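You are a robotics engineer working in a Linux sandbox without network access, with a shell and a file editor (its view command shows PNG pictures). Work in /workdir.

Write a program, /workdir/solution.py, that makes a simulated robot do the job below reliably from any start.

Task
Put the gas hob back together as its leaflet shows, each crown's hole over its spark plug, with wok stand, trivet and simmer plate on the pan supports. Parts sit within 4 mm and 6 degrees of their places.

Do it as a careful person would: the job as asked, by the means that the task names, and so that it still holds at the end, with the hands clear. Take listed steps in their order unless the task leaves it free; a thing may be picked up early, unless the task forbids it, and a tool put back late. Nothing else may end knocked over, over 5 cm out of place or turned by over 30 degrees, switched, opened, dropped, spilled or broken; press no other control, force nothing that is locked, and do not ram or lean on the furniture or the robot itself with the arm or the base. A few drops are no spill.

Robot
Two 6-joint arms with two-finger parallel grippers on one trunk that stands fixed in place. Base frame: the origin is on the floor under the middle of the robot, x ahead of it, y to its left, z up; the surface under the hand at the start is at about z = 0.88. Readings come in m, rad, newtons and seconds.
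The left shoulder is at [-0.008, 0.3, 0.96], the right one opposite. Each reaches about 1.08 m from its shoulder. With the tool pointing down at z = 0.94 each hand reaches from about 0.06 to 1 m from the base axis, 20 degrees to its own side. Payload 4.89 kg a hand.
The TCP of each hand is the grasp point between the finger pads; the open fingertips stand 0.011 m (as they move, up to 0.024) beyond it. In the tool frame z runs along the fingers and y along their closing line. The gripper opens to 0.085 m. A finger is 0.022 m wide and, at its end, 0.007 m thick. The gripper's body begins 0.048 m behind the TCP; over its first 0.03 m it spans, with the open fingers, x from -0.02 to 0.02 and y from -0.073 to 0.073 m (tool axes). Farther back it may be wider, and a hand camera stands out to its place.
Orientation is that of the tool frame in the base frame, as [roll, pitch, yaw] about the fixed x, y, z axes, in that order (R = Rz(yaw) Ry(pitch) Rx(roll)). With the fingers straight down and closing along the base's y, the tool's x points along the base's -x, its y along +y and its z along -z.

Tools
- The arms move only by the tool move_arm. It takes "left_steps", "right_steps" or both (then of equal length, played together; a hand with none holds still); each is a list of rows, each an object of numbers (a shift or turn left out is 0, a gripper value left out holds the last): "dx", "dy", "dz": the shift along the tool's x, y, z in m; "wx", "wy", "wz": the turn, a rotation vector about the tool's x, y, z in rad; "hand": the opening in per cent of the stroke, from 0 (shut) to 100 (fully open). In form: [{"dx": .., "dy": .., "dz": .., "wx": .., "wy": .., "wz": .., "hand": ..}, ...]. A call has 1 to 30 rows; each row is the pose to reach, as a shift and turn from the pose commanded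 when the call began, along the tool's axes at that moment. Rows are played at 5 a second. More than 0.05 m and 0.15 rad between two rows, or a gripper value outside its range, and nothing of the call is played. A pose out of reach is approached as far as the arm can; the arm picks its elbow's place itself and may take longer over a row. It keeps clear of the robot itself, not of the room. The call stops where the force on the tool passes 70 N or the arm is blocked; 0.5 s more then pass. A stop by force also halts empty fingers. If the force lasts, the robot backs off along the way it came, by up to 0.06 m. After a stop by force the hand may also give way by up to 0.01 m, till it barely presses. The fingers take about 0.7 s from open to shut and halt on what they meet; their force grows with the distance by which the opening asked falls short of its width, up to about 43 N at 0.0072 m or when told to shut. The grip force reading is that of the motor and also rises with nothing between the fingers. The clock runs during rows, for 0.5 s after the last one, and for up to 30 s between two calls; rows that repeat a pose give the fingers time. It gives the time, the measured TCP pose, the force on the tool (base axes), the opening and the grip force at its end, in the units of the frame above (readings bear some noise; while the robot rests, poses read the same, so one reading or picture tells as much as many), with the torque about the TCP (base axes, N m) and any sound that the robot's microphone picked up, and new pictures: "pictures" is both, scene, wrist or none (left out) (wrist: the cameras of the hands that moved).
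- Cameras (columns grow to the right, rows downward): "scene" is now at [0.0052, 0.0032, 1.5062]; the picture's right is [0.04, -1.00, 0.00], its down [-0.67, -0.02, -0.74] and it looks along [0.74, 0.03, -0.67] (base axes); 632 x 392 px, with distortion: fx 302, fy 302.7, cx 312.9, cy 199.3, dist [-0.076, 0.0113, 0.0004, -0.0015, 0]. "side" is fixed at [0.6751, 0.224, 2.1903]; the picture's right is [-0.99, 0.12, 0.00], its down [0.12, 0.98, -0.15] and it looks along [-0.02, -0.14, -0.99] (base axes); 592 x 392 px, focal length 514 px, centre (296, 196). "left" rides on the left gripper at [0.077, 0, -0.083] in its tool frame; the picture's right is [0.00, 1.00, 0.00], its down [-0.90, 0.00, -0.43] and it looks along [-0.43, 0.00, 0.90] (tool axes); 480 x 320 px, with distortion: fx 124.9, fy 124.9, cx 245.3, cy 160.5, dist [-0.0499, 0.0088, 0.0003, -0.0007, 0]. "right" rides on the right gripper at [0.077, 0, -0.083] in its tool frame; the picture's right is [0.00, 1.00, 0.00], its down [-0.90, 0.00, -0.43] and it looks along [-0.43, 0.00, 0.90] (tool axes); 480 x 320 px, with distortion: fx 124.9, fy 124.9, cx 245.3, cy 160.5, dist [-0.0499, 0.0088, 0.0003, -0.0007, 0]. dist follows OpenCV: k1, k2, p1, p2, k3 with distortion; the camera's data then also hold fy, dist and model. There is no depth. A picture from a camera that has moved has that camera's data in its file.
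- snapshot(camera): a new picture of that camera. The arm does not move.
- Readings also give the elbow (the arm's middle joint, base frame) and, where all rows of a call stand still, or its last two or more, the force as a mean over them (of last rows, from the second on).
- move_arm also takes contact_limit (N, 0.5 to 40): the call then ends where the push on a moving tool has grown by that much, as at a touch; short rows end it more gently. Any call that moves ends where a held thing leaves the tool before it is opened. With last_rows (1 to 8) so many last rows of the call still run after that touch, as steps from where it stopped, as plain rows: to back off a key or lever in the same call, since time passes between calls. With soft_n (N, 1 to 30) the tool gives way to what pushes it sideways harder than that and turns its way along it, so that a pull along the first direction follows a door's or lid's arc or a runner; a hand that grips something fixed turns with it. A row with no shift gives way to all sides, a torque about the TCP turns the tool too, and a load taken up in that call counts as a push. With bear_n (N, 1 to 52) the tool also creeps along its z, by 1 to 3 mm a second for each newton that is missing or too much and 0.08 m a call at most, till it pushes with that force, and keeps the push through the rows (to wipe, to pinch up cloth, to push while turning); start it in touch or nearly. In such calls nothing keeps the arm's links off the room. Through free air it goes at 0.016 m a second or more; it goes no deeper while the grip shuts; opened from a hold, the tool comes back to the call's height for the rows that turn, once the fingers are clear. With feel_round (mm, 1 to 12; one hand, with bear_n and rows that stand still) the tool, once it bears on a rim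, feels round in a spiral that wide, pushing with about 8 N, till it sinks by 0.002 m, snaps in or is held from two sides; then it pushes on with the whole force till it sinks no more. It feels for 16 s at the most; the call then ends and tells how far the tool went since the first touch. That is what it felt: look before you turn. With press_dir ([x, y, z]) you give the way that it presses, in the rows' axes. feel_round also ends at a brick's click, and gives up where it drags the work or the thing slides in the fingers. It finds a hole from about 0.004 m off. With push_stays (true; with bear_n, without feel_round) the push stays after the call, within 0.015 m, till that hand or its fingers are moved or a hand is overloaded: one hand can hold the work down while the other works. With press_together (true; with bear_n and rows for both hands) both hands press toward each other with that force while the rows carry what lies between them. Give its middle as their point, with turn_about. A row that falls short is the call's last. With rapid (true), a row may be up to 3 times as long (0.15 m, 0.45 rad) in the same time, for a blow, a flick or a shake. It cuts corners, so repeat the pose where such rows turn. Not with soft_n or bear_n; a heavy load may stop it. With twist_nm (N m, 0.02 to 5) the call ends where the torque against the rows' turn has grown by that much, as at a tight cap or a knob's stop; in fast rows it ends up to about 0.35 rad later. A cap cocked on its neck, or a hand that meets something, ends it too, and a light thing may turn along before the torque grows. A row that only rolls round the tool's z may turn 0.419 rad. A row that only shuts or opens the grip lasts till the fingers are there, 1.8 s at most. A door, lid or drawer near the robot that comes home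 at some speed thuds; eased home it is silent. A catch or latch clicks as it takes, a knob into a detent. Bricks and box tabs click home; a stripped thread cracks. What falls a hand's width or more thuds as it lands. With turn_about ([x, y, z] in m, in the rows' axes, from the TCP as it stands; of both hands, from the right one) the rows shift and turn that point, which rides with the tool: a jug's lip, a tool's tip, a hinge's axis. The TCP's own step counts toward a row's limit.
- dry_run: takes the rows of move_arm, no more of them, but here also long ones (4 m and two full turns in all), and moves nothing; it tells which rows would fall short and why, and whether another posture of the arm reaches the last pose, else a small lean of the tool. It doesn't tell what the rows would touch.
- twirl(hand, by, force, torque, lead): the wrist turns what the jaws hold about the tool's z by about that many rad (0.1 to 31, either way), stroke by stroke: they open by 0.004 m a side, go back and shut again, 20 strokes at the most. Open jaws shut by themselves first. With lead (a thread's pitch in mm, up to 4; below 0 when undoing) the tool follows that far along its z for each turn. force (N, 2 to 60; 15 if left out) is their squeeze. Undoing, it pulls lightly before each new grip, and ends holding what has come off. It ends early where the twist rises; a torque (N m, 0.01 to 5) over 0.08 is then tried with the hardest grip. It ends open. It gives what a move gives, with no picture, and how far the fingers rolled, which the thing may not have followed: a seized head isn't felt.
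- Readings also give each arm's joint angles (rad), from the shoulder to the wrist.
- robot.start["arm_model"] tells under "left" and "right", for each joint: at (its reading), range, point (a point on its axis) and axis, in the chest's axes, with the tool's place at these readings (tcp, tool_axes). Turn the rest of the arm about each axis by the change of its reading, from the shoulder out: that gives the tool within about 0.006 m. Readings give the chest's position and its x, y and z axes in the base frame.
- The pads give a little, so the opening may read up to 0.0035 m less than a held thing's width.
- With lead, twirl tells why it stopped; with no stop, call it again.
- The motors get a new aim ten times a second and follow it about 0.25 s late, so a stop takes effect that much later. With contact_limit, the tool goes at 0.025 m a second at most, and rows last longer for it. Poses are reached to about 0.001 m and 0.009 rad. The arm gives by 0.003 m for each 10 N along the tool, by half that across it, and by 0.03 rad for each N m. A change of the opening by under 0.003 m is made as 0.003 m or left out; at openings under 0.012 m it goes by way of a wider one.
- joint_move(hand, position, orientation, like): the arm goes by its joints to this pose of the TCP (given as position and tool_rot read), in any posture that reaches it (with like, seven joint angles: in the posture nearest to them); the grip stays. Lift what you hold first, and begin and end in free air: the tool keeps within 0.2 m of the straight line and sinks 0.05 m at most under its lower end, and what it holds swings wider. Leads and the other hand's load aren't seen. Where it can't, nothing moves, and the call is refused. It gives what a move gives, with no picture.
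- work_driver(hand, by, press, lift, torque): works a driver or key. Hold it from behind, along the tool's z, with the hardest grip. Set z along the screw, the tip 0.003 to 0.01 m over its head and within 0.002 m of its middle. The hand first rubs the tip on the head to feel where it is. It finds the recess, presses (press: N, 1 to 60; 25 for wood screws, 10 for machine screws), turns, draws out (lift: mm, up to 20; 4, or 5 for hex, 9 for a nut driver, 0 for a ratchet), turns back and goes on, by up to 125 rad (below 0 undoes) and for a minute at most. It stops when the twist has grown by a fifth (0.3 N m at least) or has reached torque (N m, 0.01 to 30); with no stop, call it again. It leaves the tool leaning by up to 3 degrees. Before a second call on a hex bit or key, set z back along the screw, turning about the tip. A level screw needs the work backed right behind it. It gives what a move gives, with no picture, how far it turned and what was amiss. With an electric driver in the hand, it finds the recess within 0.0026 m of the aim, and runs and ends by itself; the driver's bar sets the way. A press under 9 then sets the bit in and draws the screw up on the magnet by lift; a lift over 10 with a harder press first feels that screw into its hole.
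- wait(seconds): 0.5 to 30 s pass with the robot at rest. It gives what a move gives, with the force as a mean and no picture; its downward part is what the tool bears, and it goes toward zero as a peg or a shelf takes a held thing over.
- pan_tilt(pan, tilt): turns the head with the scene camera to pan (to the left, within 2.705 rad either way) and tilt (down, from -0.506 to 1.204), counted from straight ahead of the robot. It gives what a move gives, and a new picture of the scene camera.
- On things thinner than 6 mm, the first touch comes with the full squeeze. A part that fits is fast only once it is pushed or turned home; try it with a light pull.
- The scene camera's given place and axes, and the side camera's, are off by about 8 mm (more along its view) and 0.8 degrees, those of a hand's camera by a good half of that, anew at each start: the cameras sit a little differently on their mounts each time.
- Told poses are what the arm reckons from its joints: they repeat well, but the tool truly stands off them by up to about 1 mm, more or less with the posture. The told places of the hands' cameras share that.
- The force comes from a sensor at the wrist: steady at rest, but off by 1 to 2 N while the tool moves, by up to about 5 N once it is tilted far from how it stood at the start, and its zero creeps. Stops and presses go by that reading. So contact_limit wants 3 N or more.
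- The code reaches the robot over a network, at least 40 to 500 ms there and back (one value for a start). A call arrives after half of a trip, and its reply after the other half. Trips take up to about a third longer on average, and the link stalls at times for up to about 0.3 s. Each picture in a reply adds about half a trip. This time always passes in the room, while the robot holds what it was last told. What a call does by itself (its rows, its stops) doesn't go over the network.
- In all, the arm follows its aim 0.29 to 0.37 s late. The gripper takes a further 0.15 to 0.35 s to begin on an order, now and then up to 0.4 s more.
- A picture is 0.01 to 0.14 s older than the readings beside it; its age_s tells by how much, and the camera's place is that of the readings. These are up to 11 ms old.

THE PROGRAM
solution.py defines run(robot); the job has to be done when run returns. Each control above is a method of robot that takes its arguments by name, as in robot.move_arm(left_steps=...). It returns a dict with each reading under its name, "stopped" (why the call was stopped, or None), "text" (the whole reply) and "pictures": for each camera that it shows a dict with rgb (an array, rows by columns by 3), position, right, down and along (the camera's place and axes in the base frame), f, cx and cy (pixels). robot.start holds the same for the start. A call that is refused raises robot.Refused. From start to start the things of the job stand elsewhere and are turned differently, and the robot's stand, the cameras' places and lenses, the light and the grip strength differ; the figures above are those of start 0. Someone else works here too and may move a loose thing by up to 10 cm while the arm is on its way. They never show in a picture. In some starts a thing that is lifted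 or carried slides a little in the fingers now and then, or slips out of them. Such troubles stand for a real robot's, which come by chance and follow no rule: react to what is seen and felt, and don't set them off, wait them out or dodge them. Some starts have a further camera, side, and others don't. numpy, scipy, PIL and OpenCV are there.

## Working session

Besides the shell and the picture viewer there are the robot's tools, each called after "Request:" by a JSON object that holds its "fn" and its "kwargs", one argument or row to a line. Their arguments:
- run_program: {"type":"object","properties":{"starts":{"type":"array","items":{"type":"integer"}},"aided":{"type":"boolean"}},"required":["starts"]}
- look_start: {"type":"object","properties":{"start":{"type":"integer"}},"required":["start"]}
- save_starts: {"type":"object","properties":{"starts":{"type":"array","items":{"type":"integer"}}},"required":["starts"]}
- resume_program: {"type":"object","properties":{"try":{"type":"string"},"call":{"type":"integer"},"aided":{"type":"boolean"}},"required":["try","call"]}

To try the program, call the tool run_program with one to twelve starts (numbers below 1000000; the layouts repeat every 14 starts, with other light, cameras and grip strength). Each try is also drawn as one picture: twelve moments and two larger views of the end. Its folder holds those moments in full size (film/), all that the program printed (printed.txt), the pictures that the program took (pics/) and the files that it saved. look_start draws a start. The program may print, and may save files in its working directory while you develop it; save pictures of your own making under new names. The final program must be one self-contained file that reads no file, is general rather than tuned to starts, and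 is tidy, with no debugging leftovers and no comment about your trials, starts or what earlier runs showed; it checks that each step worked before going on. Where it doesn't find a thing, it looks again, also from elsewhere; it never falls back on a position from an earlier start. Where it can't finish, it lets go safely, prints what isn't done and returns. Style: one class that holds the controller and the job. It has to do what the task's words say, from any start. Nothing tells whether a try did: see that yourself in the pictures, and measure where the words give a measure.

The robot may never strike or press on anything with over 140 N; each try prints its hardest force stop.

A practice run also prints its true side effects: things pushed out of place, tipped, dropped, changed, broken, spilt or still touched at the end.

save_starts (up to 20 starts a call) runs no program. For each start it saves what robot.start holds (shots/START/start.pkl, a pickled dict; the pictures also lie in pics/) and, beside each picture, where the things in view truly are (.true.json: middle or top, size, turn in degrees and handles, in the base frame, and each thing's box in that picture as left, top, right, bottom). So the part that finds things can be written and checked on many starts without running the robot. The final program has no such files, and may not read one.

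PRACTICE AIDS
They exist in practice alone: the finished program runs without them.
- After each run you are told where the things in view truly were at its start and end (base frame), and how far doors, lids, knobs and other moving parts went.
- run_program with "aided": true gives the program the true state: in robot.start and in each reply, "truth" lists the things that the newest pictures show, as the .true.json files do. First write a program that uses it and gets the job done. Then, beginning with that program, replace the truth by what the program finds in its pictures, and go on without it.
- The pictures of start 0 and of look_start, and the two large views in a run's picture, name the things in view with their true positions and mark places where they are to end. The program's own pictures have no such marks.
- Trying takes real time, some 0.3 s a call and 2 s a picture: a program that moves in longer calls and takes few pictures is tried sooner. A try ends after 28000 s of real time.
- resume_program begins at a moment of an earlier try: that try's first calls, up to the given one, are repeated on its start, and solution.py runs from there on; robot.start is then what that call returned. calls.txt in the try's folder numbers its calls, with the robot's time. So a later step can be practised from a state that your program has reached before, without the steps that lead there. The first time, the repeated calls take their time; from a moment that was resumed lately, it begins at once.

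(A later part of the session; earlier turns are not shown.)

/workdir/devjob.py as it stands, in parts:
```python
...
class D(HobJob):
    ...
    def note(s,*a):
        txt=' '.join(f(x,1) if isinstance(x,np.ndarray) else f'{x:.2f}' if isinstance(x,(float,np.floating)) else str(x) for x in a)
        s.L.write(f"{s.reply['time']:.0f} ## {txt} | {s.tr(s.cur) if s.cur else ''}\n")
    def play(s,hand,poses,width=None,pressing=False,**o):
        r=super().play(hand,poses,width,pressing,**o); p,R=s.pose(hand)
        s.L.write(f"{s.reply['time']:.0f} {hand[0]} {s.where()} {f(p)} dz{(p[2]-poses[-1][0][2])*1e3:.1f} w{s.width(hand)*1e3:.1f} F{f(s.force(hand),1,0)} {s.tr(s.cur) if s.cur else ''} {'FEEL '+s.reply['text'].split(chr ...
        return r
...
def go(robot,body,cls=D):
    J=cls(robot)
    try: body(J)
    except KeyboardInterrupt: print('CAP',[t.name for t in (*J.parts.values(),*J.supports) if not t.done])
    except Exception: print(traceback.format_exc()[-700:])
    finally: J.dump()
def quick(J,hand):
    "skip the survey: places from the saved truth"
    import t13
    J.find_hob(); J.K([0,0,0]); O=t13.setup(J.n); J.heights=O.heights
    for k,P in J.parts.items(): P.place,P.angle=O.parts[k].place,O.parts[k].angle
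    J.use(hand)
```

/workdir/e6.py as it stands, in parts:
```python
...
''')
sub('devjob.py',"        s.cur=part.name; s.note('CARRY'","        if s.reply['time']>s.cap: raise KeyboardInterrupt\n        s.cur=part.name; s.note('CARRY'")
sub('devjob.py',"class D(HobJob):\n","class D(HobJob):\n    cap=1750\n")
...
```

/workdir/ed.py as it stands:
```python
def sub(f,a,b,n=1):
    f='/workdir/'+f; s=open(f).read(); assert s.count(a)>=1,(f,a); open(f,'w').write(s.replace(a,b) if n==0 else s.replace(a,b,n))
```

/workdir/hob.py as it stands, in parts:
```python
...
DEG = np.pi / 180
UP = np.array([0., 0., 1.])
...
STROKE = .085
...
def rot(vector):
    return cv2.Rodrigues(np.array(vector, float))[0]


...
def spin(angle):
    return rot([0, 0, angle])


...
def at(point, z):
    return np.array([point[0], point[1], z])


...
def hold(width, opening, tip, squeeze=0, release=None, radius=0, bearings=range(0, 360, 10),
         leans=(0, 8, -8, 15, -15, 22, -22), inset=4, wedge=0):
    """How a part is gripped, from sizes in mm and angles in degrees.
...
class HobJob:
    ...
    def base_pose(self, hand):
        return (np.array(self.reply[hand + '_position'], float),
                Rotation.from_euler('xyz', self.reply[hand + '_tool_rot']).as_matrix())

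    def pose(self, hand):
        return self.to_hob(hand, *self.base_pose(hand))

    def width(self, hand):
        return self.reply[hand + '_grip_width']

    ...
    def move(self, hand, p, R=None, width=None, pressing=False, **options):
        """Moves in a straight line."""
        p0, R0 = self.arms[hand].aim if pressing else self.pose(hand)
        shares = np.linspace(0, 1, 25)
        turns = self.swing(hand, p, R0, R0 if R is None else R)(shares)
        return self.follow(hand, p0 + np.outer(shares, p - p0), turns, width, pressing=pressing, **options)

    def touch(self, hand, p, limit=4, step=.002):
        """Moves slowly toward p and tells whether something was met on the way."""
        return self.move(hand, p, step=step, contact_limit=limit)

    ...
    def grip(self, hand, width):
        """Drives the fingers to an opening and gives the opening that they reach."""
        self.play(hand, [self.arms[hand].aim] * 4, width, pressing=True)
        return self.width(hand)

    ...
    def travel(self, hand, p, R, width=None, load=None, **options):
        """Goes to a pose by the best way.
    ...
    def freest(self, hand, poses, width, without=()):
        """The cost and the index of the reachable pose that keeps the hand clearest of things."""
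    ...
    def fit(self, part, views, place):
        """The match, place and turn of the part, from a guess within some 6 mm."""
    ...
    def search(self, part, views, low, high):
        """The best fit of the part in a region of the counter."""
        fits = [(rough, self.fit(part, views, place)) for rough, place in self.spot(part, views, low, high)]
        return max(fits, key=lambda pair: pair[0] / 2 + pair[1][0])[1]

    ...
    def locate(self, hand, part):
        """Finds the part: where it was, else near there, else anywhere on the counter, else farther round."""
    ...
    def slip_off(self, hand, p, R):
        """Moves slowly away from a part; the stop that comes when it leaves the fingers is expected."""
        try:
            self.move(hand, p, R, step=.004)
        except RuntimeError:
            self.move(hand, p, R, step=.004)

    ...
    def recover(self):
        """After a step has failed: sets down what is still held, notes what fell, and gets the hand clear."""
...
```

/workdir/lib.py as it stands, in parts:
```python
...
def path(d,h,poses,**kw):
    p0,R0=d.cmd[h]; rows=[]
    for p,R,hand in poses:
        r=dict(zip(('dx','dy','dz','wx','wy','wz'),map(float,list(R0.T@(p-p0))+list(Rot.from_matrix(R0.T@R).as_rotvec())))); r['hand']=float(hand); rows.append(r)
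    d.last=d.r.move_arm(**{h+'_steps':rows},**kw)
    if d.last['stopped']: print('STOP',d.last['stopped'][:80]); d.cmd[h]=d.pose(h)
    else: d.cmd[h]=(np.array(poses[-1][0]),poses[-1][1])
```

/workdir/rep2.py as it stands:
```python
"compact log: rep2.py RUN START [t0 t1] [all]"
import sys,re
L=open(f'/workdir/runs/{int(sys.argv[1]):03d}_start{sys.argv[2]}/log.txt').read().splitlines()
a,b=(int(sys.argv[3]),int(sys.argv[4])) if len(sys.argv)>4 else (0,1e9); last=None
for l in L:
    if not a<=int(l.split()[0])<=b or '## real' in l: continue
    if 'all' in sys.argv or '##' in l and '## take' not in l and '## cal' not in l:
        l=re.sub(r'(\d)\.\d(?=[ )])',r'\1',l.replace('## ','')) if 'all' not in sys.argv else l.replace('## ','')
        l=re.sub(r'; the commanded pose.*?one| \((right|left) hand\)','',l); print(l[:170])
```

```bash
cd /workdir && for d in runs/03[89]_* runs/04*; do [ -f $d/log.txt ] && grep "## real" $d/log.txt | tail -1 | awk -v d=$d '{n=d; sub(/.*start/,"",n); printf "%s(L%d) %.1f; ", substr(d,6), n%14, $4/$1}'; done; echo; python rep2.py 44 120 600 700 all | tail -22 | cut -c1-130
```

```text
038_start0(L0) 1.3; 038_start12(L12) 1.4; 038_start2(L2) 1.3; 038_start9(L9) 1.3; 039_start0(L0) 1.4; 039_start2(L2) 1.3; 039_start3(L3) 1.4; 039_start9(L9) 1.3; 040_start0(L0) 1.5; 040_start3(L3) 1.3; 040_start8(L8) 1.4; 040_start9(L9) 1.4; 041_start0(L0) 0.8; 042_start42(L0) 1.1; 042_start45(L3) 1.2; 042_start57(L1) 1.1; 042_start58(L2) 1.1; 042_start64(L8) 1.2; 042_start65(L9) 1.2; 042_start74(L4) 1.2; 042_start75(L5) 1.2; 042_start82(L12) 1.1; 043_start100(L2) 1.2; 043_start101(L3) 1.1; 043_start102(L4) 1.2; 043_start103(L5) 1.1; 043_start104(L6) 1.2; 043_start105(L7) 1.1; 043_start106(L8) 1.4; 043_start107(L9) 1.2; 043_start108(L10) 1.3; 043_start109(L11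) 1.1; 043_start110(L12) 1.1; 043_start112(L0) 1.3; 044_start114(L2) 1.1; 044_start115(L3) 1.2; 044_start116(L4) 1.1; 044_start117(L5) 1.1; 044_start118(L6) 1.1; 044_start119(L7) 1.2; 044_start120(L8) 1.2; 044_start121(L9) 1.2; 044_start122(L10) 1.1; 044_start123(L11) 1.2; 044_start124(L12) 20.4; 044_start125(L13) 1.1; 
666 r nudge/touch (122.9 -222.2 51.6) dz0.2 w0.0 F(-0 -1 -0) (123.5 -162.0 30.0) y-85 t0 
667 r nudge (124.2 -238.8 63.5) dz0.1 w0.0 F(0 -1 -1) (123.5 -162.0 30.0) y-85 t0 
667 TROUBLE a pose is out of reach of the right arm | (123.5 -162.0 30.0) y-85 t0
669 r recover (124.2 -238.7 63.5) dz0.0 w7.9 F(0 -0 0) (123.5 -162.0 30.0) y-85 t0 
671 r recover/slip_off (124.1 -238.6 93.5) dz0.0 w7.9 F(-0 -0 -0) (123.5 -162.0 30.0) y-85 t0 
671 CARRY large crown (123.6 -162.0 11.0) | (123.5 -163.0 20.0) y-19 t0
674 r inspect/look_at/travel (123.2 -239.3 93.5) dz0.4 w85.2 F(-0 -1 -1) (123.5 -163.0 20.0) y-19 t0 
676 r inspect/look_at/travel (123.7 -238.5 62.5) dz-0.5 w85.2 F(-0 -0 0) (123.5 -163.0 20.0) y-19 t0 
676 check large crown 0.06 (-6.2 -1.5) 301.50 | (123.5 -163.0 20.0) y-19 t0
676 TROUBLE the large crown does not sit right | (123.5 -163.0 20.0) y-19 t0
677 r recover (123.7 -238.5 62.6) dz0.1 w85.2 F(-0 -0 0) (123.5 -163.0 20.0) y-19 t0 
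679 r recover/slip_off (123.8 -238.7 92.9) dz0.4 w85.2 F(-0 0 0) (123.5 -163.0 20.0) y-19 t0 
679 CARRY large crown (123.6 -162.0 11.0) | (123.5 -163.0 20.0) y-19 t0
681 r hunt/look_at/travel (123.8 -239.4 92.7) dz-0.0 w85.2 F(0 -0 -1) (123.5 -163.0 20.0) y-19 t0 
683 r hunt/look_at/travel (123.7 -238.5 77.2) dz0.2 w85.2 F(-1 -1 -0) (123.5 -163.0 20.0) y-19 t0 
686 r locate/hunt/travel (122.6 -181.0 73.2) dz-0.6 w85.2 F(-0 -0 -0) (123.5 -163.0 20.0) y-19 t0 
688 r locate/hunt/travel (44.0 -239.9 73.9) dz-0.2 w85.2 F(1 -0 -0) (123.5 -163.0 20.0) y-19 t0 
688 hunt 0.30 (115.4 -162.5 29.0) (1.3 -0.6 0.0) 271.50 from (123.6 -162.0 11.0) | (123.5 -163.0 20.0) y-19 t0
696 r rescue/approach/travel (113.2 -166.6 76.5) dz-0.1 w85.2 F(0 -1 -1) (123.5 -163.0 20.0) y-19 t0 
696 take right cost 0.32 lean 10.00 seen (115.4 -162.5 29.0) 271.50 to (80.0 390.0 0.0) 0.00 | (123.5 -163.0 20.0) y-19 t0
697 r rescue/take (113.3 -166.6 64.3) dz-0.3 w85.2 F(-0 -0 -0) (123.5 -163.0 20.0) y-19 t0 
700 r rescue/take (114.1 -167.3 39.8) dz7.6 w85.7 F(1 -2 14) (123.5 -163.0 23.0) y-19 t8  SHORT
```

```bash
cd /workdir; c() { cut -c1-125 | sed 's/F(\([^)]*\))/F\1/' ; }; python rep2.py 44 116 505 534 all | c; echo; python rep2.py 44 122 476 496 all | c; echo; python rep2.py 44 123 505 528 all | c; echo;  python rep2.py 44 123 545 600 all | c
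```

```text
506 r put/travel (-172.4 365.9 47.9) dz-0.1 w86.8 F0 0 -0 (-175.5 365.0 33.0) y-134 t5 
509 r put/travel (-194.4 235.6 52.8) dz-0.1 w86.8 F-0 1 -1 (-196.5 234.0 37.0) y-113 t8 
512 r put/travel (-180.1 104.2 52.8) dz-0.5 w86.8 F-1 1 -1 (-180.5 103.0 37.0) y-92 t10 
514 r put/travel (-95.2 30.4 50.2) dz-0.6 w86.8 F-1 -0 -1 (-94.5 29.0 35.0) y-72 t9 
517 r put/travel (11.7 -23.5 48.0) dz-1.0 w86.8 F-1 1 -1 (13.5 -25.0 32.0) y-53 t7 
519 r put/travel (111.0 -84.7 54.5) dz-1.4 w86.8 F-1 1 -1 (114.5 -86.0 39.0) y-35 t4 
522 r put/travel (120.0 -160.2 53.4) dz-1.6 w86.8 F-1 1 -2 (123.5 -162.0 38.0) y-22 t1 
523 r put (120.0 -160.0 53.2) dz0.2 w86.8 F-0 -1 -1 (123.5 -162.0 38.0) y-21 t1 
526 r put/touch (120.1 -159.6 38.2) dz-0.0 w86.8 F-1 0 -2 (123.5 -161.0 23.0) y-21 t1 
527 r put/touch (120.2 -159.4 35.5) dz8.5 w86.8 F-2 -1 0 (124.5 -161.0 20.0) y-21 t0 TOUCH
530 r put/grip (120.2 -159.4 36.0) dz0.5 w86.5 F-1 -1 2 (123.5 -161.0 20.0) y-21 t0 
532 r put/slip_off (120.2 -159.2 59.7) dz-0.8 w86.1 F-2 -1 -2 (123.5 -161.0 43.0) y-21 t1 
534 r inspect/look_at/travel (56.6 -123.9 62.8) dz-0.2 w86.1 F1 0 -1 (57.5 -125.0 45.0) y-20 t11 
534 check large crown 0.07 (-9.3 1.5) 157.50 | (57.5 -125.0 45.0) y-20 t11
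534 TROUBLE the large crown does not sit right | (57.5 -125.0 45.0) y-20 t11

488 r put (125.7 -156.4 36.2) dz-5.5 w86.1 F1 0 -1 (122.5 -162.0 21.0) y-20 t1 FEEL time: 488.5stopped in row 3: it sank an
491 r put/grip (125.8 -156.4 36.6) dz0.4 w86.1 F1 0 0 (122.5 -162.0 21.0) y-20 t1 
493 r put/slip_off (125.6 -156.5 61.2) dz0.0 w86.1 F-0 0 -2 (121.5 -162.0 45.0) y-20 t1 
496 r inspect/look_at/travel (143.6 -87.2 62.6) dz-0.4 w85.3 F-0 -0 -0 (134.5 -152.0 26.0) y-15 t1 
496 check large crown 0.24 (8.0 8.7) 242.07 | (134.5 -152.0 26.0) y-15 t1
496 TROUBLE the large crown does not sit right | (134.5 -152.0 26.0) y-15 t1

505 r put/travel (47.4 127.5 75.1) dz-0.7 w86.4 F0 -0 -0 (47.5 130.0 58.0) y-73 t11 
508 r put/travel (88.1 22.4 49.8) dz-0.7 w86.4 F1 0 -0 (87.5 25.0 33.0) y-54 t9 
510 r put/travel (129.6 -87.2 48.9) dz-0.3 w86.4 F1 1 -1 (128.5 -83.0 32.0) y-35 t4 
513 r put/travel (126.1 -165.1 55.8) dz-0.5 w86.4 F0 1 -1 (125.5 -161.0 39.0) y-22 t1 
514 r put (125.0 -165.5 54.3) dz0.0 w86.4 F1 1 -1 (124.5 -161.0 38.0) y-22 t1 
517 r put/touch (125.3 -165.7 42.3) dz2.9 w86.4 F0 0 1 (124.5 -161.0 26.0) y-22 t0 TOUCH
520 r put (123.7 -165.7 36.3) dz-6.0 w86.4 F1 0 2 (123.5 -161.0 20.0) y-22 t0 FEEL time: 520.5stopped in row 3: it sank and
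523 r put/grip (123.7 -165.9 37.8) dz1.5 w85.6 F-1 1 4 (123.5 -161.0 20.0) y-22 t1 
526 r put/slip_off (124.0 -166.0 59.8) dz-1.5 w85.2 F1 1 -1 (123.5 -161.0 42.0) y-22 t1 
528 r inspect/look_at/travel (85.1 -94.8 63.2) dz0.2 w85.2 F1 0 1 (92.5 -128.0 19.0) y-14 t2 
528 check large crown 0.11 (-6.6 -9.0) 203.65 | (92.5 -128.0 19.0) y-14 t2
528 TROUBLE the large crown does not sit right | (92.5 -128.0 19.0) y-14 t2

550 r rescue/approach/travel (88.0 -131.0 58.6) dz0.1 w85.2 F1 -0 0 (92.5 -128.0 19.0) y-14 t2 
550 take right cost 0.34 lean 10.00 seen (92.6 -129.0 11.0) 346.50 to (-190.0 495.0 0.0) 0.00 | (92.5 -128.0 19.0) y-14 t2
552 r rescue/take (87.6 -129.8 46.0) dz-0.5 w85.2 F1 0 0 (92.5 -128.0 19.0) y-14 t2 
555 r rescue/take (88.0 -130.0 35.5) dz21.4 w86.8 F-4 1 38 (93.5 -128.0 19.0) y-13 t2  SHORT
559 r rescue/take (90.0 -129.9 35.1) dz21.0 w86.8 F1 1 37 (95.5 -128.0 19.0) y-13 t2  SHORT
561 r rescue/take (87.2 -130.2 35.7) dz-0.4 w86.8 F1 -0 -1 (91.5 -128.0 20.0) y-13 t2 
563 r rescue/take (87.4 -130.4 46.6) dz-0.5 w86.8 F1 0 -1 (92.5 -128.0 31.0) y-13 t2 
566 r rescue/put/travel (37.1 -14.9 44.9) dz0.9 w86.8 F1 0 -1 (41.5 -13.0 29.0) y-13 t2 
569 r rescue/put/travel (32.9 115.5 61.7) dz1.1 w86.8 F1 -1 -1 (36.5 117.0 46.0) y-13 t1 
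572 r rescue/put/travel (18.5 238.8 52.6) dz1.2 w86.8 F1 -1 -1 (22.5 241.0 37.0) y-13 t1 
574 r rescue/put/travel (-64.3 336.0 45.7) dz1.6 w86.8 F1 1 -1 (-60.5 337.0 30.0) y-13 t2 
577 r rescue/put/travel (-123.5 443.4 55.4) dz2.8 w86.8 F1 0 -0 (-120.5 445.0 39.0) y-13 t2 
580 r rescue/put/travel (-194.8 494.0 47.1) dz2.8 w86.8 F1 0 -0 (-191.5 495.0 31.0) y-13 t2 
581 r rescue/put (-193.7 494.3 42.2) dz-0.1 w86.8 F0 0 -0 (-190.5 495.0 26.0) y-13 t3 
583 r rescue/put/touch (-193.3 493.3 28.0) dz-0.3 w86.8 F1 0 -0 (-190.5 494.0 12.0) y-13 t3 
585 r rescue/put/touch (-193.3 493.5 25.8) dz9.5 w86.8 F1 0 0 (-190.5 494.0 10.0) y-13 t2 TOUCH
587 r rescue/put/grip (-193.3 493.5 25.8) dz0.0 w86.8 F1 0 0 (-190.5 494.0 10.0) y-13 t2 
590 r rescue/put/slip_off (-193.2 493.8 51.2) dz0.4 w86.8 F1 -0 -1 (-190.5 495.0 35.0) y-13 t3 
590 CARRY large crown (-190.0 495.0 0.0) | (-190.5 495.0 35.0) y-13 t3
594 r measure/look_at/travel (-115.8 475.1 64.3) dz-1.3 w86.8 F1 0 -1 (-115.5 475.0 48.0) y-45 t13 
596 r measure/look_at/travel (-115.8 475.3 52.6) dz0.6 w86.8 F0 0 -1 (-115.5 475.0 36.0) y-45 t13 
598 r look_at/travel/rise (-115.6 475.2 76.6) dz-0.3 w86.8 F0 0 -1 (-115.5 475.0 60.0) y-45 t13 
599 r hunt/look_at/travel (-115.6 475.2 77.2) dz0.2 w86.8 F0 1 -1 (-115.5 475.0 60.0) y-45 t13 
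```

```bash
cd /workdir && cat > t55.py <<'E'
import glob,re
num=r'(-?[\d.]+)'
for f in sorted(glob.glob('/workdir/runs/04[234]_start*/log.txt')):
    cur=None; out=[]; o=''
    for l in open(f):
        if '## CARRY' in l: cur='large crown' in l
        if not cur: continue
        if '## take' in l:
            out.append(o); m=re.search(r'take (\w)\w+ .*lean '+num,l); o=f'{m[1]}{float(m[2]):.0f}:'; n=0; continue
        m=re.search(r' (\S+) \('+num+' '+num+' '+num+r'\) dz\S+ w'+num+r' F\(\S+ \S+ (\S+)\) \('+num+' '+num+' '+num+r'\) y\S+ t(\d+)',l)
        if not m: continue
        k=m[1].split('/')[-1]; d=float(m[4])-float(m[9])
        if k=='take':
            n+=1
            if n in(2,3): o+=f' {d:.1f}/{m[5]}/{m[6]}N/t{m[10]}'
        if m[1].endswith('put/grip'): o+=f' | rel {d:.1f}/{m[5]}'
        if m[1].endswith('put/slip_off'): last=f' ->{d:.0f}/{m[5]}'; o+=last
    for o in out[1:]+[o]:
        if o: print(f[15:17],f.split('start')[1][:-8],o)
E
python t55.py
```

```text
42 42 r10: 15.6/86.4/35N/t0 15.1/86.8/33N/t0
42 42 r10: 16.5/86.4/40N/t0 15.9/86.8/38N/t0 | rel 21.7/77.1 ->32/78.5 ->41/78.5
42 42 r10:
42 42 r10:
42 57 r16: 16.7/86.3/36N/t0 14.6/86.8/32N/t0
42 57 r10: 16.2/86.3/37N/t0 15.9/86.3/36N/t0 | rel 21.1/82.8 ->27/76.5 ->42/79.2
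42 57 r10: 16.7/86.3/45N/t0 15.8/87.2/39N/t0 | rel 21.9/77.5 ->35/79.2
42 58 l10: 16.9/86.3/44N/t0 16.0/86.6/42N/t0 | rel 16.8/77.1 ->28/78.3 ->42/78.3
42 58 r10: 16.4/86.6/40N/t0 15.7/87.0/39N/t0 | rel 23.2/75.2 ->40/78.3
42 64 r10: 16.0/86.4/35N/t0 15.7/86.4/35N/t0 | rel 19.3/84.1 ->29/76.0 ->41/77.9
42 65 r10: 16.4/86.5/44N/t2 16.2/86.5/44N/t2
42 65 r10: 16.4/86.5/44N/t2 16.3/86.5/44N/t2
42 65 r10: 16.6/86.5/44N/t2 16.4/86.5/44N/t2
42 65 r10: 16.8/86.5/45N/t2 16.6/86.5/44N/t2
42 65 r10: 16.3/86.5/44N/t2 16.3/86.5/44N/t2
42 65 r10: 17.0/86.8/43N/t0 16.4/86.8/41N/t0 | rel 22.0/81.2 ->34/78.9 ->42/78.5
43 100 l10: 17.0/86.5/45N/t0 16.0/86.7/40N/t0 | rel 15.4/78.8 ->41/78.8
43 100 r10: 16.5/86.5/41N/t2 16.2/86.5/40N/t3
43 100 r10: 15.6/86.5/39N/t2 15.3/86.7/39N/t2
43 100 r10: 16.4/86.5/39N/t0 15.0/87.2/36N/t0 | rel 19.7/84.0 ->29/77.5 ->40/77.2
43 101 l10: 17.1/86.3/42N/t0 16.4/86.8/39N/t0 | rel 19.1/84.8 ->29/68.4 ->42/78.0
43 101 r10: 16.5/86.8/42N/t0 15.8/87.1/39N/t0 | rel 21.6/76.4 ->40/79.3
43 102 l10: 16.5/86.9/42N/t0 16.1/86.9/41N/t0 | rel 22.4/77.0 ->32/78.1 ->41/78.1
43 102 r10: 17.1/86.6/43N/t0 16.3/86.9/40N/t0 | rel 20.5/78.1 ->24/75.1 ->42/78.4
43 103 l10: 16.6/86.7/44N/t0 16.1/86.7/41N/t0 | rel 13.9/79.6 ->27/77.9 ->40/77.9
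43 103 r10: 17.2/86.4/41N/t0 16.4/86.7/38N/t0 | rel 24.1/76.8 ->40/79.2
43 104 l10: 16.3/86.4/43N/t2 16.2/86.4/43N/t3
43 104 l10: 16.8/86.8/43N/t0 16.0/87.2/40N/t0 | rel 22.3/76.0 ->41/79.2
43 104 r10: 16.9/86.4/41N/t0 16.2/86.8/38N/t0 | rel 22.2/77.6 ->29/79.6 ->42/79.6
43 105 l10: 16.5/86.8/42N/t0 15.9/87.1/40N/t0 | rel 16.5/76.9 ->30/78.5 ->42/78.5
43 105 r10: 16.9/86.8/43N/t0 16.3/86.8/40N/t0 | rel 20.6/78.5 ->31/77.2
43 105 r10: 12.5/86.1/36N/t8 11.9/86.5/34N/t9
43 105 r10: 12.2/86.5/34N/t8 -10.3/86.5/8N/t21
43 105 r10: 17.1/86.8/40N/t6 15.7/86.8/40N/t6 | rel 15.6/78.5 ->42/77.9
43 105 r10: 16.7/86.8/45N/t0 16.3/86.8/43N/t0 | rel 22.9/75.9 ->40/79.2
43 106 r10: 17.2/86.5/38N/t0 16.6/86.5/36N/t0 | rel 22.8/77.5 ->31/79.5 ->42/79.5
43 108 l10: 16.1/86.4/41N/t2 16.0/86.4/42N/t3
43 108 l10: 16.0/86.4/44N/t2 16.6/86.4/40N/t1
43 108 l10: 17.2/86.4/43N/t0 16.8/86.8/40N/t1 | rel 16.8/76.8 ->28/78.5 ->42/78.5
43 108 r10: 17.0/86.8/40N/t0 16.2/86.8/38N/t0 | rel 22.2/77.5 ->29/79.6 ->42/79.6
43 109 l10: 17.0/86.8/43N/t0 16.2/87.1/38N/t0 | rel 17.7/85.5 ->28/75.2 ->42/78.5
43 109 r10: 16.4/86.8/41N/t0 16.0/87.1/39N/t0 | rel 22.0/75.9 ->41/79.2
43 112 r10: 16.7/86.4/38N/t0 15.9/86.8/37N/t0 | rel 17.1/86.1 ->26/75.9 ->41/78.4
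44 114 l10: 16.8/86.8/45N/t0 16.2/86.8/42N/t0 | rel 23.1/76.0 ->40/78.8
44 114 r10: 13.7/86.4/32N/t0 7.8/82.3/24N/t0
44 114 r10: 17.2/86.4/38N/t0 16.5/86.8/35N/t0 | rel 22.9/76.0 ->41/78.8
44 115 l10: 16.9/86.4/44N/t0 15.9/86.7/40N/t0 | rel 21.8/77.1 ->41/77.1
44 115 r10: 17.3/86.7/44N/t0 16.8/87.3/40N/t0 | rel 24.4/76.8 ->30/78.3 ->42/78.3
44 116 l10: 16.4/86.8/41N/t0 16.1/87.1/38N/t0 | rel 22.0/77.9 ->31/78.5 ->42/78.5
44 116 r10: 16.4/86.5/44N/t2 16.0/86.5/42N/t2
44 116 r10: 15.4/86.5/41N/t2 15.3/86.8/40N/t2
44 116 r10: 16.3/86.5/43N/t0 15.0/86.8/41N/t0 | rel 16.0/86.5 ->17/86.1
44 116 r10: 16.2/86.1/1N/t32 17.0/86.1/-0N/t32
44 116 r10: 15.9/86.5/48N/t2 16.2/86.5/48N/t3
44 116 r10: 16.7/86.5/47N/t0 15.9/86.8/44N/t0 | rel 22.8/75.9 ->41/79.2
44 116 r10: 16.7/86.8/45N/t0 15.9/87.1/43N/t0 | rel 22.4/77.9 ->31/79.5 ->41/79.5
44 117 l10: 16.7/86.8/41N/t0 15.8/86.8/41N/t0 | rel 16.0/79.1 ->41/78.8
44 117 r10: 16.1/86.4/41N/t2 16.3/86.4/41N/t2
44 117 r10: 16.6/86.4/41N/t0 16.3/86.4/40N/t0 | rel 20.6/83.6 ->30/85.1 ->41/78.8
44 118 l10: 16.7/86.6/40N/t0 16.3/86.6/38N/t0 | rel 22.0/77.5 ->32/78.3 ->42/78.3
44 118 r10: 17.0/86.6/39N/t0 16.5/86.6/37N/t0 | rel 22.8/76.4 ->29/78.7 ->42/78.7
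44 119 l10: 16.7/86.7/44N/t0 16.3/86.7/41N/t0 | rel 16.0/78.0 ->41/78.0
44 119 r10: 16.2/86.7/43N/t0 15.7/86.7/42N/t0 | rel 16.5/75.9 ->41/78.9
44 120 r10: 16.5/86.4/36N/t0 16.2/86.4/33N/t0 | rel 19.0/84.7 ->29/77.5 ->42/78.7
44 120 r10: 16.8/85.7/14N/t8 7.9/86.4/6N/t19
44 120 r10: 31.9/85.2/-0N/t0 31.8/85.2/-0N/t0
44 120 r10: 22.2/85.7/25N/t0 19.8/88.1/21N/t0
44 120 r10: 9.1/85.2/5N/t19 9.2/85.7/6N/t19
44 120 r10: 25.7/85.2/-0N/t0 25.6/85.2/-0N/t0
44 120 r10: 22.4/85.7/15N/t1 8.9/85.9/4N/t19
44 120 r16: 33.7/85.2/1N/t6 33.3/85.2/0N/t6
44 120 r10: 20.3/85.7/6N/t11 23.6/85.9/4N/t1
44 120 r16: 12.6/85.2/6N/t19 11.8/85.7/6N/t20
44 120 r16: 17.0/85.7/6N/t0 13.7/85.2/-0N/t0
44 120 r10: 24.5/85.7/34N/t0 22.6/88.1/31N/t0
44 121 r10: 16.0/86.4/44N/t3 16.2/86.4/45N/t4
44 121 r10: 16.4/86.4/41N/t0 16.4/86.4/39N/t0 | rel 20.1/83.7 ->28/77.7 ->42/76.8
44 122 l10: 16.4/86.8/42N/t0 16.0/86.8/40N/t0 | rel 22.5/76.4 ->31/74.9 ->41/78.0
44 122 r10: 16.9/86.3/41N/t0 15.9/86.8/40N/t0 | rel 15.6/86.1 ->16/86.1
44 122 r10: 16.0/86.8/38N/t0 15.7/86.8/37N/t0 | rel 22.4/75.7 ->40/78.8
44 122 r10: 16.6/86.8/38N/t0 16.0/87.1/35N/t0 | rel 23.0/76.4 ->41/79.3
44 123 l10: 16.8/86.8/42N/t0 16.3/86.4/38N/t0
44 123 l10: 17.0/86.4/44N/t1 16.7/86.4/43N/t0
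44 123 l10: 17.2/86.4/41N/t0 16.8/86.8/39N/t0 | rel 17.3/86.4 ->27/74.0 ->42/78.0
44 123 r10: 16.2/86.4/42N/t2 16.3/86.4/42N/t3
44 123 r10: 16.8/86.4/39N/t0 16.3/86.4/38N/t0 | rel 17.8/85.6 ->18/85.2
44 123 r10: 16.5/86.8/38N/t2 16.1/86.8/37N/t2 | rel 15.8/86.8 ->16/86.8
44 123 r10: 15.4/86.8/60N/t0 15.1/87.1/57N/t0 | rel 15.8/86.8 ->16/86.4
44 123 r10: 11.4/86.8/60N/t6 5.1/87.1/46N/t12
44 123 r10: 15.7/86.8/44N/t0 15.3/86.8/42N/t2 | rel 16.6/86.4 ->18/85.6
44 123 r10: 16.8/86.8/41N/t0 16.3/86.8/42N/t0 | rel 18.7/85.2 ->28/77.2 ->41/78.0
44 124 r10: 16.1/86.4/43N/t2 15.7/86.4/43N/t2
44 124 r10: 16.4/86.4/42N/t0 15.9/86.8/40N/t0 | rel 19.1/84.3 ->28/75.9 ->41/78.8
44 125 l10: 17.0/86.4/41N/t0 16.3/86.8/39N/t0 | rel 19.1/85.2 ->31/78.5 ->41/78.5
44 125 r10: 17.6/86.4/39N/t0 17.1/86.8/36N/t0 | rel 22.0/78.0 ->32/79.6 ->42/79.6
```

```bash
cd /workdir && cat > e7.py <<'E'
from ed import sub
sub('devjob.py',"        r=super().play(hand,poses,width,pressing,**o); p,R=s.pose(hand)\n","        if time.time()-s.t0>240+4*s.reply['time']: raise KeyboardInterrupt\n        r=super().play(hand,poses,width,pressing,**o); p,R=s.pose(hand)\n")
E
python e7.py; cat > wedgejob.py <<'E'
from devjob import *
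class W(D):
    def tq(s,h):
        R=s.base_pose(h)[1]; F=np.array(s.reply[h+'_ft_force']); T=np.array(s.reply[h+'_ft_torque'])
        hx=np.cross(R[:,1],UP); return f"{F[2]:.0f}N {1e3*(T@hx)/max(F[2],3):.0f}mm"
    def trial(s,P,k):
        s.cur=P.name; P.tried.clear(); P.stops=0; P.astray=False
        view=s.locate(s.hand,P); h=s.hand; hold=P.hold
        poses=[(spin(P.angle)@p,spin(P.angle)@R) for c,p,R in hold.poses if c<4e-4]; s.rng.shuffle(poses); poses=poses[:30]
        off,R=poses[s.freest(h,[(P.place+p,R) for p,R in poses],STROKE,(P.name,))[1]]
        s.travel(h,P.place+off+UP*.021,R,STROKE,pictures='wrist'); P.place=s.fit(P,[view,s.view(h)],P.place)[1]
        dy=s.rng.choice([-.001,0,.001]); p=P.place+off+dy*R[:,1]; out=f'dy{dy*1e3:.0f} '
        s.move(h,p+.0064*UP,R)
        s.move(h,p-.004*UP,R,step=.004,pressing=True); out+=s.tq(h)+' / '
        s.move(h,p-.012*UP,R,step=.004,pressing=True); out+=s.tq(h)+' / '
        deep=p-.027*UP; s.move(h,deep,R,step=.004,pressing=True); out+=s.tq(h)+' / '
        s.play(h,[(deep,spin(a*DEG)@R) for a in (4,8,8,0,-8,-8,0)*2+(0,)],pressing=True); out+=s.tq(h)
        seat=s.pose(h)[0]; s.move(h,p+.008*UP,R,step=.004,pressing=True)
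        if s.width(h)<STROKE+.001: s.note('RES',out,'MISS'); return
        s.touch(h,p-.008*UP); p,R=s.pose(h); c=p-off+.0165*UP+(off[2]-.0245)*0*UP; c=at(p-off,.015)
        w=[s.grip(h,.078)]; s.move(h,p+.004*UP,R,step=.004,pressing=True); w.append(s.width(h)); s.play(h,[s.arms[h].aim]*5,pressing=True); w.append(s.width(h))
        out+=' w'+f(w)
        def wig(axis,angles,dz):
            s.play(h,[(c+rot(axis*a*DEG)@(p-c)+dz*UP,rot(axis*a*DEG)@R) for a in angles],pressing=True); s.move(h,p+.004*UP,R,step=.004,pressing=True)
        def cyc():
            for _ in range(2): s.grip(h,STROKE); s.grip(h,.078)
        def hard(): s.grip(h,.06); s.play(h,[s.arms[h].aim]*5,pressing=True); s.grip(h,.078) if s.width(h)>.082 else 0
        M=[('hard',hard),('lean',lambda:wig(R[:,1],(0,0,6,12,12,6,0,-6,-12,-12,-6,0),-.001)),('cycle',cyc),('roll',lambda:wig(np.cross(R[:,1],UP),(0,0,4,8,8,4,0,-4,-8,-8,-4,0),-.001))]
        j=s.j
        for i in range(8):
            if s.width(h)<.082: break
            n,m=M[(j+i)%4]; s.j=j+1
            try: m()
            except RuntimeError as e: pass
            out+=f' {n}:{s.width(h)*1e3:.1f}'
        s.note('RES',out); s.slip_off(h,p+.025*UP,R)
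def body(J):
    J.rng=np.random.default_rng(1); J.j=int(os.getcwd().split('start')[-1]); quick(J,'right' if J.j%14 in (0,8,9,12) else 'left'); P=J.parts['large crown']
    for k in range(40):
        if J.reply['time']>620: break
        try: J.trial(P,k)
        except RuntimeError as e: J.note('TROUBLE',e); J.recover()
E
cat > solution.py <<'E'
import sys,os; sys.path.insert(0,'/workdir')
from wedgejob import *
def run(robot): go(robot,body,W)
E
python -c "import wedgejob"
```

```text
(no output)
```

Request:
{"fn": "run_program", "kwargs": {
  "starts": [123,116,122,121,120],
  "aided": true
}}

```text
start 123: the program ran to its end; ended at 654 s after 302 calls; force stops 0; side effects: none; picture: runs/045_start123/film.png
truly, at the start (base frame, m): medium burner crown middle [0.911, 0.251, 0.889], turned -14.0 degrees; medium burner cap middle [0.809, 0.088, 0.882], turned -90.0 degrees; wok burner crown middle [0.664, 0.414, 0.891], turned -92.0 degrees; wok centre cap middle [0.541, 0.36, 0.882], turned -41.0 degrees; wok burner ring middle [0.587, 0.13, 0.883], turned -100.0 degrees; large burner crown middle [0.795, 0.243, 0.889], turned -153.0 degrees; large burner cap middle [0.738, 0.137, 0.882], turned -90.0 degrees; small burner crown middle [0.531, 0.285, 0.89], turned -3.0 degrees; small burner cap middle [0.839, 0.148, 0.882], turned -90.0 degrees; left pan support middle [1.031, -0.13, 1.077], turned -89.0 degrees; right pan support middle [1.031, -0.411, 1.078], turned -90.0 degrees; wok stand middle [0.41, 0.42, 0.901], turned -90.0 degrees; brass trivet middle [0.422, 0.19, 0.888], turned -55.0 degrees; simmer plate middle [0.358, 0.292, 0.89], turned 142.0 degrees; hood light switch middle [0.614, -0.276, 1.609], slid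 to 0.0 (shut 0.0, open 0.028); medium burner knob middle [0.533, -0.24, 0.896], turned to 0.0 degrees (shut 0.0, open 270.0)
truly, at the end (base frame, m): medium burner crown middle [0.911, 0.251, 0.889], turned -14.0 degrees; medium burner cap middle [0.809, 0.088, 0.882], turned -90.0 degrees; wok burner crown middle [0.664, 0.414, 0.891], turned -92.0 degrees; wok centre cap middle [0.541, 0.36, 0.882], turned -41.0 degrees; wok burner ring middle [0.587, 0.13, 0.883], turned -100.0 degrees; large burner crown middle [0.832, 0.215, 0.889], turned -152.0 degrees; large burner cap middle [0.738, 0.137, 0.882], turned -90.0 degrees; small burner crown middle [0.531, 0.285, 0.89], turned -3.0 degrees; small burner cap middle [0.839, 0.148, 0.882], turned -90.0 degrees; left pan support middle [1.031, -0.13, 1.077], turned -89.0 degrees; right pan support middle [1.031, -0.411, 1.078], turned -90.0 degrees; wok stand middle [0.41, 0.42, 0.901], turned -90.0 degrees; brass trivet middle [0.422, 0.19, 0.888], turned -55.0 degrees; simmer plate middle [0.358, 0.292, 0.89], turned 142.0 degrees; steel wool scourer middle [0.779, 0.341, 0.896]; glass jar middle [0.954, 0.139, 0.944], turned -90.0 degrees
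truly, parts that move: hood light switch slides from 0 (shut) to 28 (open) mm: 0 at the start, 0 to 0 on the way, 0 at the end; medium burner knob turns from 0 (shut) to 270 (open) degrees: 0 at the start, 0 to 0 on the way, 0 at the end; large burner knob turns from 0 (shut) to 270 (open) degrees: 0 at the start, 0 to 0 on the way, 0 at the end; small burner knob turns from 0 (shut) to 270 (open) degrees: 0 at the start, 0 to 0 on the way, 0 at the end; wok burner knob turns from 0 (shut) to 270 (open) degrees: 0 at the start, 0 to 0 on the way, 0 at the end

start 116: the program ran to its end; ended at 649 s after 302 calls; force stops 0; side effects: none; picture: runs/045_start116/film.png
truly, at the start (base frame, m): medium burner crown middle [0.887, 0.215, 0.889], turned 175.0 degrees; medium burner cap middle [0.809, 0.038, 0.882], turned -90.0 degrees; wok burner crown middle [0.673, 0.347, 0.891], turned -90.0 degrees; wok centre cap middle [0.557, 0.308, 0.882], turned 149.0 degrees; wok burner ring middle [0.605, 0.082, 0.883], turned -93.0 degrees; large burner crown middle [0.795, 0.193, 0.889], turned -153.0 degrees; large burner cap middle [0.738, 0.087, 0.882], turned -90.0 degrees; small burner crown middle [0.544, 0.223, 0.89], turned 8.0 degrees; small burner cap middle [0.839, 0.098, 0.882], turned -90.0 degrees; left pan support middle [1.031, -0.18, 1.077], turned -89.0 degrees; right pan support middle [1.031, -0.461, 1.078], turned -90.0 degrees; wok stand middle [0.407, 0.341, 0.901], turned -84.0 degrees; brass trivet middle [0.453, 0.117, 0.888], turned -77.0 degrees; simmer plate middle [0.359, 0.192, 0.89], turned 132.0 degrees; soap bar middle [0.66, 0.243, 0.893], turned -36.0 degrees; steel wool scourer middle [0.786, 0.282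, 0.896]
truly, at the end (base frame, m): medium burner crown middle [0.887, 0.215, 0.889], turned 175.0 degrees; medium burner cap middle [0.809, 0.038, 0.882], turned -90.0 degrees; wok burner crown middle [0.673, 0.347, 0.891], turned -90.0 degrees; wok centre cap middle [0.557, 0.308, 0.882], turned 149.0 degrees; wok burner ring middle [0.605, 0.082, 0.883], turned -93.0 degrees; large burner crown middle [0.785, 0.206, 0.889], turned -158.0 degrees; large burner cap middle [0.738, 0.087, 0.882], turned -90.0 degrees; small burner crown middle [0.544, 0.223, 0.89], turned 8.0 degrees; small burner cap middle [0.839, 0.098, 0.882], turned -90.0 degrees; left pan support middle [1.031, -0.18, 1.077], turned -89.0 degrees; right pan support middle [1.031, -0.461, 1.078], turned -90.0 degrees; wok stand middle [0.407, 0.341, 0.901], turned -84.0 degrees; brass trivet middle [0.453, 0.117, 0.888], turned -77.0 degrees; simmer plate middle [0.359, 0.192, 0.89], turned 132.0 degrees; steel wool scourer middle [0.79, 0.293, 0.896]; soap bar middle [0.66, 0.243, 0.893], turned -36.0 degrees
truly, parts that move: large burner knob turns from 0 (shut) to 270 (open) degrees: 0 at the start, 0 to 0 on the way, 0 at the end; small burner knob turns from 0 (shut) to 270 (open) degrees: 0 at the start, 0 to 0 on the way, 0 at the end; medium burner knob turns from 0 (shut) to 270 (open) degrees: 0 at the start, 0 to 0 on the way, 0 at the end; wok burner knob turns from 0 (shut) to 270 (open) degrees: 0 at the start, 0 to 0 on the way, 0 at the end

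start 122: the program ran to its end; ended at 655 s after 278 calls; force stops 0; side effects: none; picture: runs/045_start122/film.png
truly, at the start (base frame, m): medium burner crown middle [0.918, 0.195, 0.889], turned 89.0 degrees; medium burner cap middle [0.809, 0.038, 0.882], turned -90.0 degrees; wok burner crown middle [0.673, 0.347, 0.891], turned -90.0 degrees; wok centre cap middle [0.529, 0.383, 0.882], turned 31.0 degrees; wok burner ring middle [0.609, 0.086, 0.883], turned -93.0 degrees; large burner crown middle [0.795, 0.193, 0.889], turned -153.0 degrees; large burner cap middle [0.738, 0.087, 0.882], turned -90.0 degrees; small burner crown middle [0.555, 0.237, 0.89], turned 25.0 degrees; small burner cap middle [0.839, 0.098, 0.882], turned -90.0 degrees; left pan support middle [1.031, -0.18, 1.077], turned -89.0 degrees; right pan support middle [1.031, -0.461, 1.078], turned -90.0 degrees; wok stand middle [0.38, 0.353, 0.901], turned -78.0 degrees; brass trivet middle [0.468, 0.101, 0.888], turned -99.0 degrees; simmer plate middle [0.392, 0.2, 0.89], turned 117.0 degrees; medium burner knob middle [0.533, -0.29, 0.896], turned to 0.0 degrees (shut 0.0, open 270.0); wok burner knob middle [0.533, -0.35, 0.896], turned to 0.0 degrees (shut 0.0, open 270.0)
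truly, at the end (base frame, m): medium burner crown middle [0.918, 0.195, 0.889], turned 89.0 degrees; medium burner cap middle [0.809, 0.038, 0.882], turned -90.0 degrees; wok burner crown middle [0.673, 0.347, 0.891], turned -90.0 degrees; wok centre cap middle [0.529, 0.383, 0.882], turned 31.0 degrees; wok burner ring middle [0.609, 0.086, 0.883], turned -93.0 degrees; large burner crown middle [0.792, 0.192, 0.889], turned -163.0 degrees; large burner cap middle [0.738, 0.087, 0.882], turned -90.0 degrees; small burner crown middle [0.555, 0.237, 0.89], turned 25.0 degrees; small burner cap middle [0.839, 0.098, 0.882], turned -90.0 degrees; left pan support middle [1.031, -0.18, 1.077], turned -89.0 degrees; right pan support middle [1.031, -0.461, 1.078], turned -90.0 degrees; wok stand middle [0.38, 0.353, 0.901], turned -78.0 degrees; brass trivet middle [0.468, 0.101, 0.888], turned -99.0 degrees; simmer plate middle [0.392, 0.2, 0.89], turned 117.0 degrees; steel wool scourer middle [0.783, 0.291, 0.896]; soap bar middle [0.66, 0.243, 0.893], turned -36.0 degrees
truly, parts that move: medium burner knob turns from 0 (shut) to 270 (open) degrees: 0 at the start, 0 to 0 on the way, 0 at the end; wok burner knob turns from 0 (shut) to 270 (open) degrees: 0 at the start, 0 to 0 on the way, 0 at the end; large burner knob turns from 0 (shut) to 270 (open) degrees: 0 at the start, 0 to 0 on the way, 0 at the end; small burner knob turns from 0 (shut) to 270 (open) degrees: 0 at the start, 0 to 0 on the way, 0 at the end

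start 121: the program ran to its end; ended at 631 s after 327 calls; force stops 0; side effects: none; picture: runs/045_start121/film.png
truly, at the start (base frame, m): medium burner crown middle [0.898, -0.476, 0.889], turned 47.0 degrees; medium burner cap middle [0.705, -0.51, 0.882], turned -135.0 degrees; wok burner crown middle [0.849, -0.167, 0.891], turned -136.0 degrees; wok centre cap middle [0.764, -0.09, 0.882], turned 25.0 degrees; wok burner ring middle [0.592, -0.348, 0.883], turned -135.0 degrees; large burner crown middle [0.809, -0.392, 0.889], turned 158.0 degrees; large burner cap middle [0.689, -0.425, 0.882], turned -135.0 degrees; small burner crown middle [0.658, -0.219, 0.89], turned -43.0 degrees; small burner cap middle [0.769, -0.488, 0.882], turned -135.0 degrees; left pan support middle [0.709, -0.821, 1.077], turned -134.0 degrees; right pan support middle [0.51, -1.019, 1.078], turned -135.0 degrees; wok stand middle [0.622, 0.031, 0.901], turned -136.0 degrees; brass trivet middle [0.518, -0.21, 0.888], turned -139.0 degrees; simmer plate middle [0.519, -0.093, 0.89], turned 108.0 degrees; hood fan switch middle [0.38, -0.558, 1.609], slid to 0.0 (shut 0.0, open 0.028); grease filter middle [0.556, -0.617, 1.547], turned -135.0 degrees
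truly, at the end (base frame, m): medium burner crown middle [0.898, -0.476, 0.889], turned 47.0 degrees; medium burner cap middle [0.705, -0.51, 0.882], turned -135.0 degrees; wok burner crown middle [0.849, -0.167, 0.891], turned -136.0 degrees; wok centre cap middle [0.764, -0.09, 0.882], turned 25.0 degrees; wok burner ring middle [0.592, -0.348, 0.883], turned -135.0 degrees; large burner crown middle [0.821, -0.413, 0.889], turned 156.0 degrees; large burner cap middle [0.689, -0.425, 0.882], turned -135.0 degrees; small burner crown middle [0.658, -0.219, 0.89], turned -43.0 degrees; small burner cap middle [0.769, -0.488, 0.882], turned -135.0 degrees; left pan support middle [0.709, -0.821, 1.077], turned -134.0 degrees; right pan support middle [0.51, -1.019, 1.078], turned -135.0 degrees; wok stand middle [0.622, 0.031, 0.901], turned -136.0 degrees; brass trivet middle [0.518, -0.21, 0.888], turned -139.0 degrees; simmer plate middle [0.519, -0.093, 0.89], turned 108.0 degrees; steel wool scourer middle [0.866, -0.315, 0.896]; glass jar middle [0.843, -0.576, 0.944], turned -135.0 degrees
truly, parts that move: hood fan switch slides from 0 (shut) to 28 (open) mm: 0 at the start, 0 to 0 on the way, 0 at the end; medium burner knob turns from 0 (shut) to 270 (open) degrees: 0 at the start, 0 to 0 on the way, 0 at the end; wok burner knob turns from 0 (shut) to 270 (open) degrees: 0 at the start, 0 to 0 on the way, 0 at the end

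start 120: the program ran to its end; ended at 530 s after 249 calls; force stops 0; side effects: none; picture: runs/045_start120/film.png
truly, at the start (base frame, m): medium burner crown middle [0.921, 0.173, 0.889], turned 114.0 degrees; medium burner cap middle [0.809, -0.062, 0.882], turned -90.0 degrees; wok burner crown middle [0.672, 0.247, 0.891], turned -90.0 degrees; wok centre cap middle [0.541, 0.272, 0.882], turned -73.0 degrees; wok burner ring middle [0.608, -0.02, 0.883], turned -92.0 degrees; large burner crown middle [0.808, 0.095, 0.889], turned -162.0 degrees; large burner cap middle [0.738, -0.013, 0.882], turned -90.0 degrees; small burner crown middle [0.531, 0.151, 0.89], turned 0.0 degrees; small burner cap middle [0.839, -0.002, 0.882], turned -90.0 degrees; left pan support middle [1.031, -0.28, 1.077], turned -89.0 degrees; right pan support middle [1.031, -0.56, 1.078], turned -90.0 degrees; wok stand middle [0.406, 0.244, 0.901], turned -92.0 degrees; brass trivet middle [0.44, 0.002, 0.888], turned -91.0 degrees; simmer plate middle [0.369, 0.091, 0.89], turned 134.0 degrees; hood fan switch middle [0.614, -0.326, 1.609], slid to 0.0 (shut 0.0, open 0.028)
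truly, at the end (base frame, m): medium burner crown middle [0.921, 0.173, 0.889], turned 114.0 degrees; medium burner cap middle [0.809, -0.062, 0.882], turned -90.0 degrees; wok burner crown middle [0.672, 0.247, 0.891], turned -90.0 degrees; wok centre cap middle [0.541, 0.272, 0.882], turned -73.0 degrees; wok burner ring middle [0.608, -0.02, 0.883], turned -92.0 degrees; large burner crown middle [0.833, 0.088, 0.889], turned -170.0 degrees; large burner cap middle [0.738, -0.013, 0.882], turned -90.0 degrees; small burner crown middle [0.531, 0.151, 0.89], turned 0.0 degrees; small burner cap middle [0.839, -0.002, 0.882], turned -90.0 degrees; left pan support middle [1.031, -0.28, 1.077], turned -89.0 degrees; right pan support middle [1.031, -0.56, 1.078], turned -90.0 degrees; wok stand middle [0.406, 0.244, 0.901], turned -92.0 degrees; brass trivet middle [0.44, 0.002, 0.888], turned -91.0 degrees; simmer plate middle [0.369, 0.091, 0.89], turned 134.0 degrees; steel wool scourer middle [0.784, 0.186, 0.896]; soap bar middle [0.659, 0.143, 0.893], turned -36.0 degrees
truly, parts that move: hood fan switch slides from 0 (shut) to 28 (open) mm: 0 at the start, 0 to 0 on the way, 0 at the end; medium burner knob turns from 0 (shut) to 270 (open) degrees: 0 at the start, 0 to 0 on the way, 0 at the end; wok burner knob turns from 0 (shut) to 270 (open) degrees: 0 at the start, 0 to 0 on the way, 0 at the end
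Traceback (most recent call last):
  File "/workdir/devjob.py", line 45, in go
    try: body(J)
         ~~~~^^^
  File "/workdir/wedgejob.py", line 41, in body
    try: J.trial(P,k)
         ~~~~~~~^^^^^
  File "/workdir/wedgejob.py", line 10, in trial
    off,R=poses[s.freest(h,[(P.place+p,R) for p,R in poses],STROKE,(P.name,))[1]]
          ~~~~~^^^^^^^^^^^^^^^^^^^^^^^^^^^^^^^^^^^^^^^^^^^^^^^^^^^^^^^^^^^^^^^^^^
TypeError: list indices must be integers or slices, not NoneType
```

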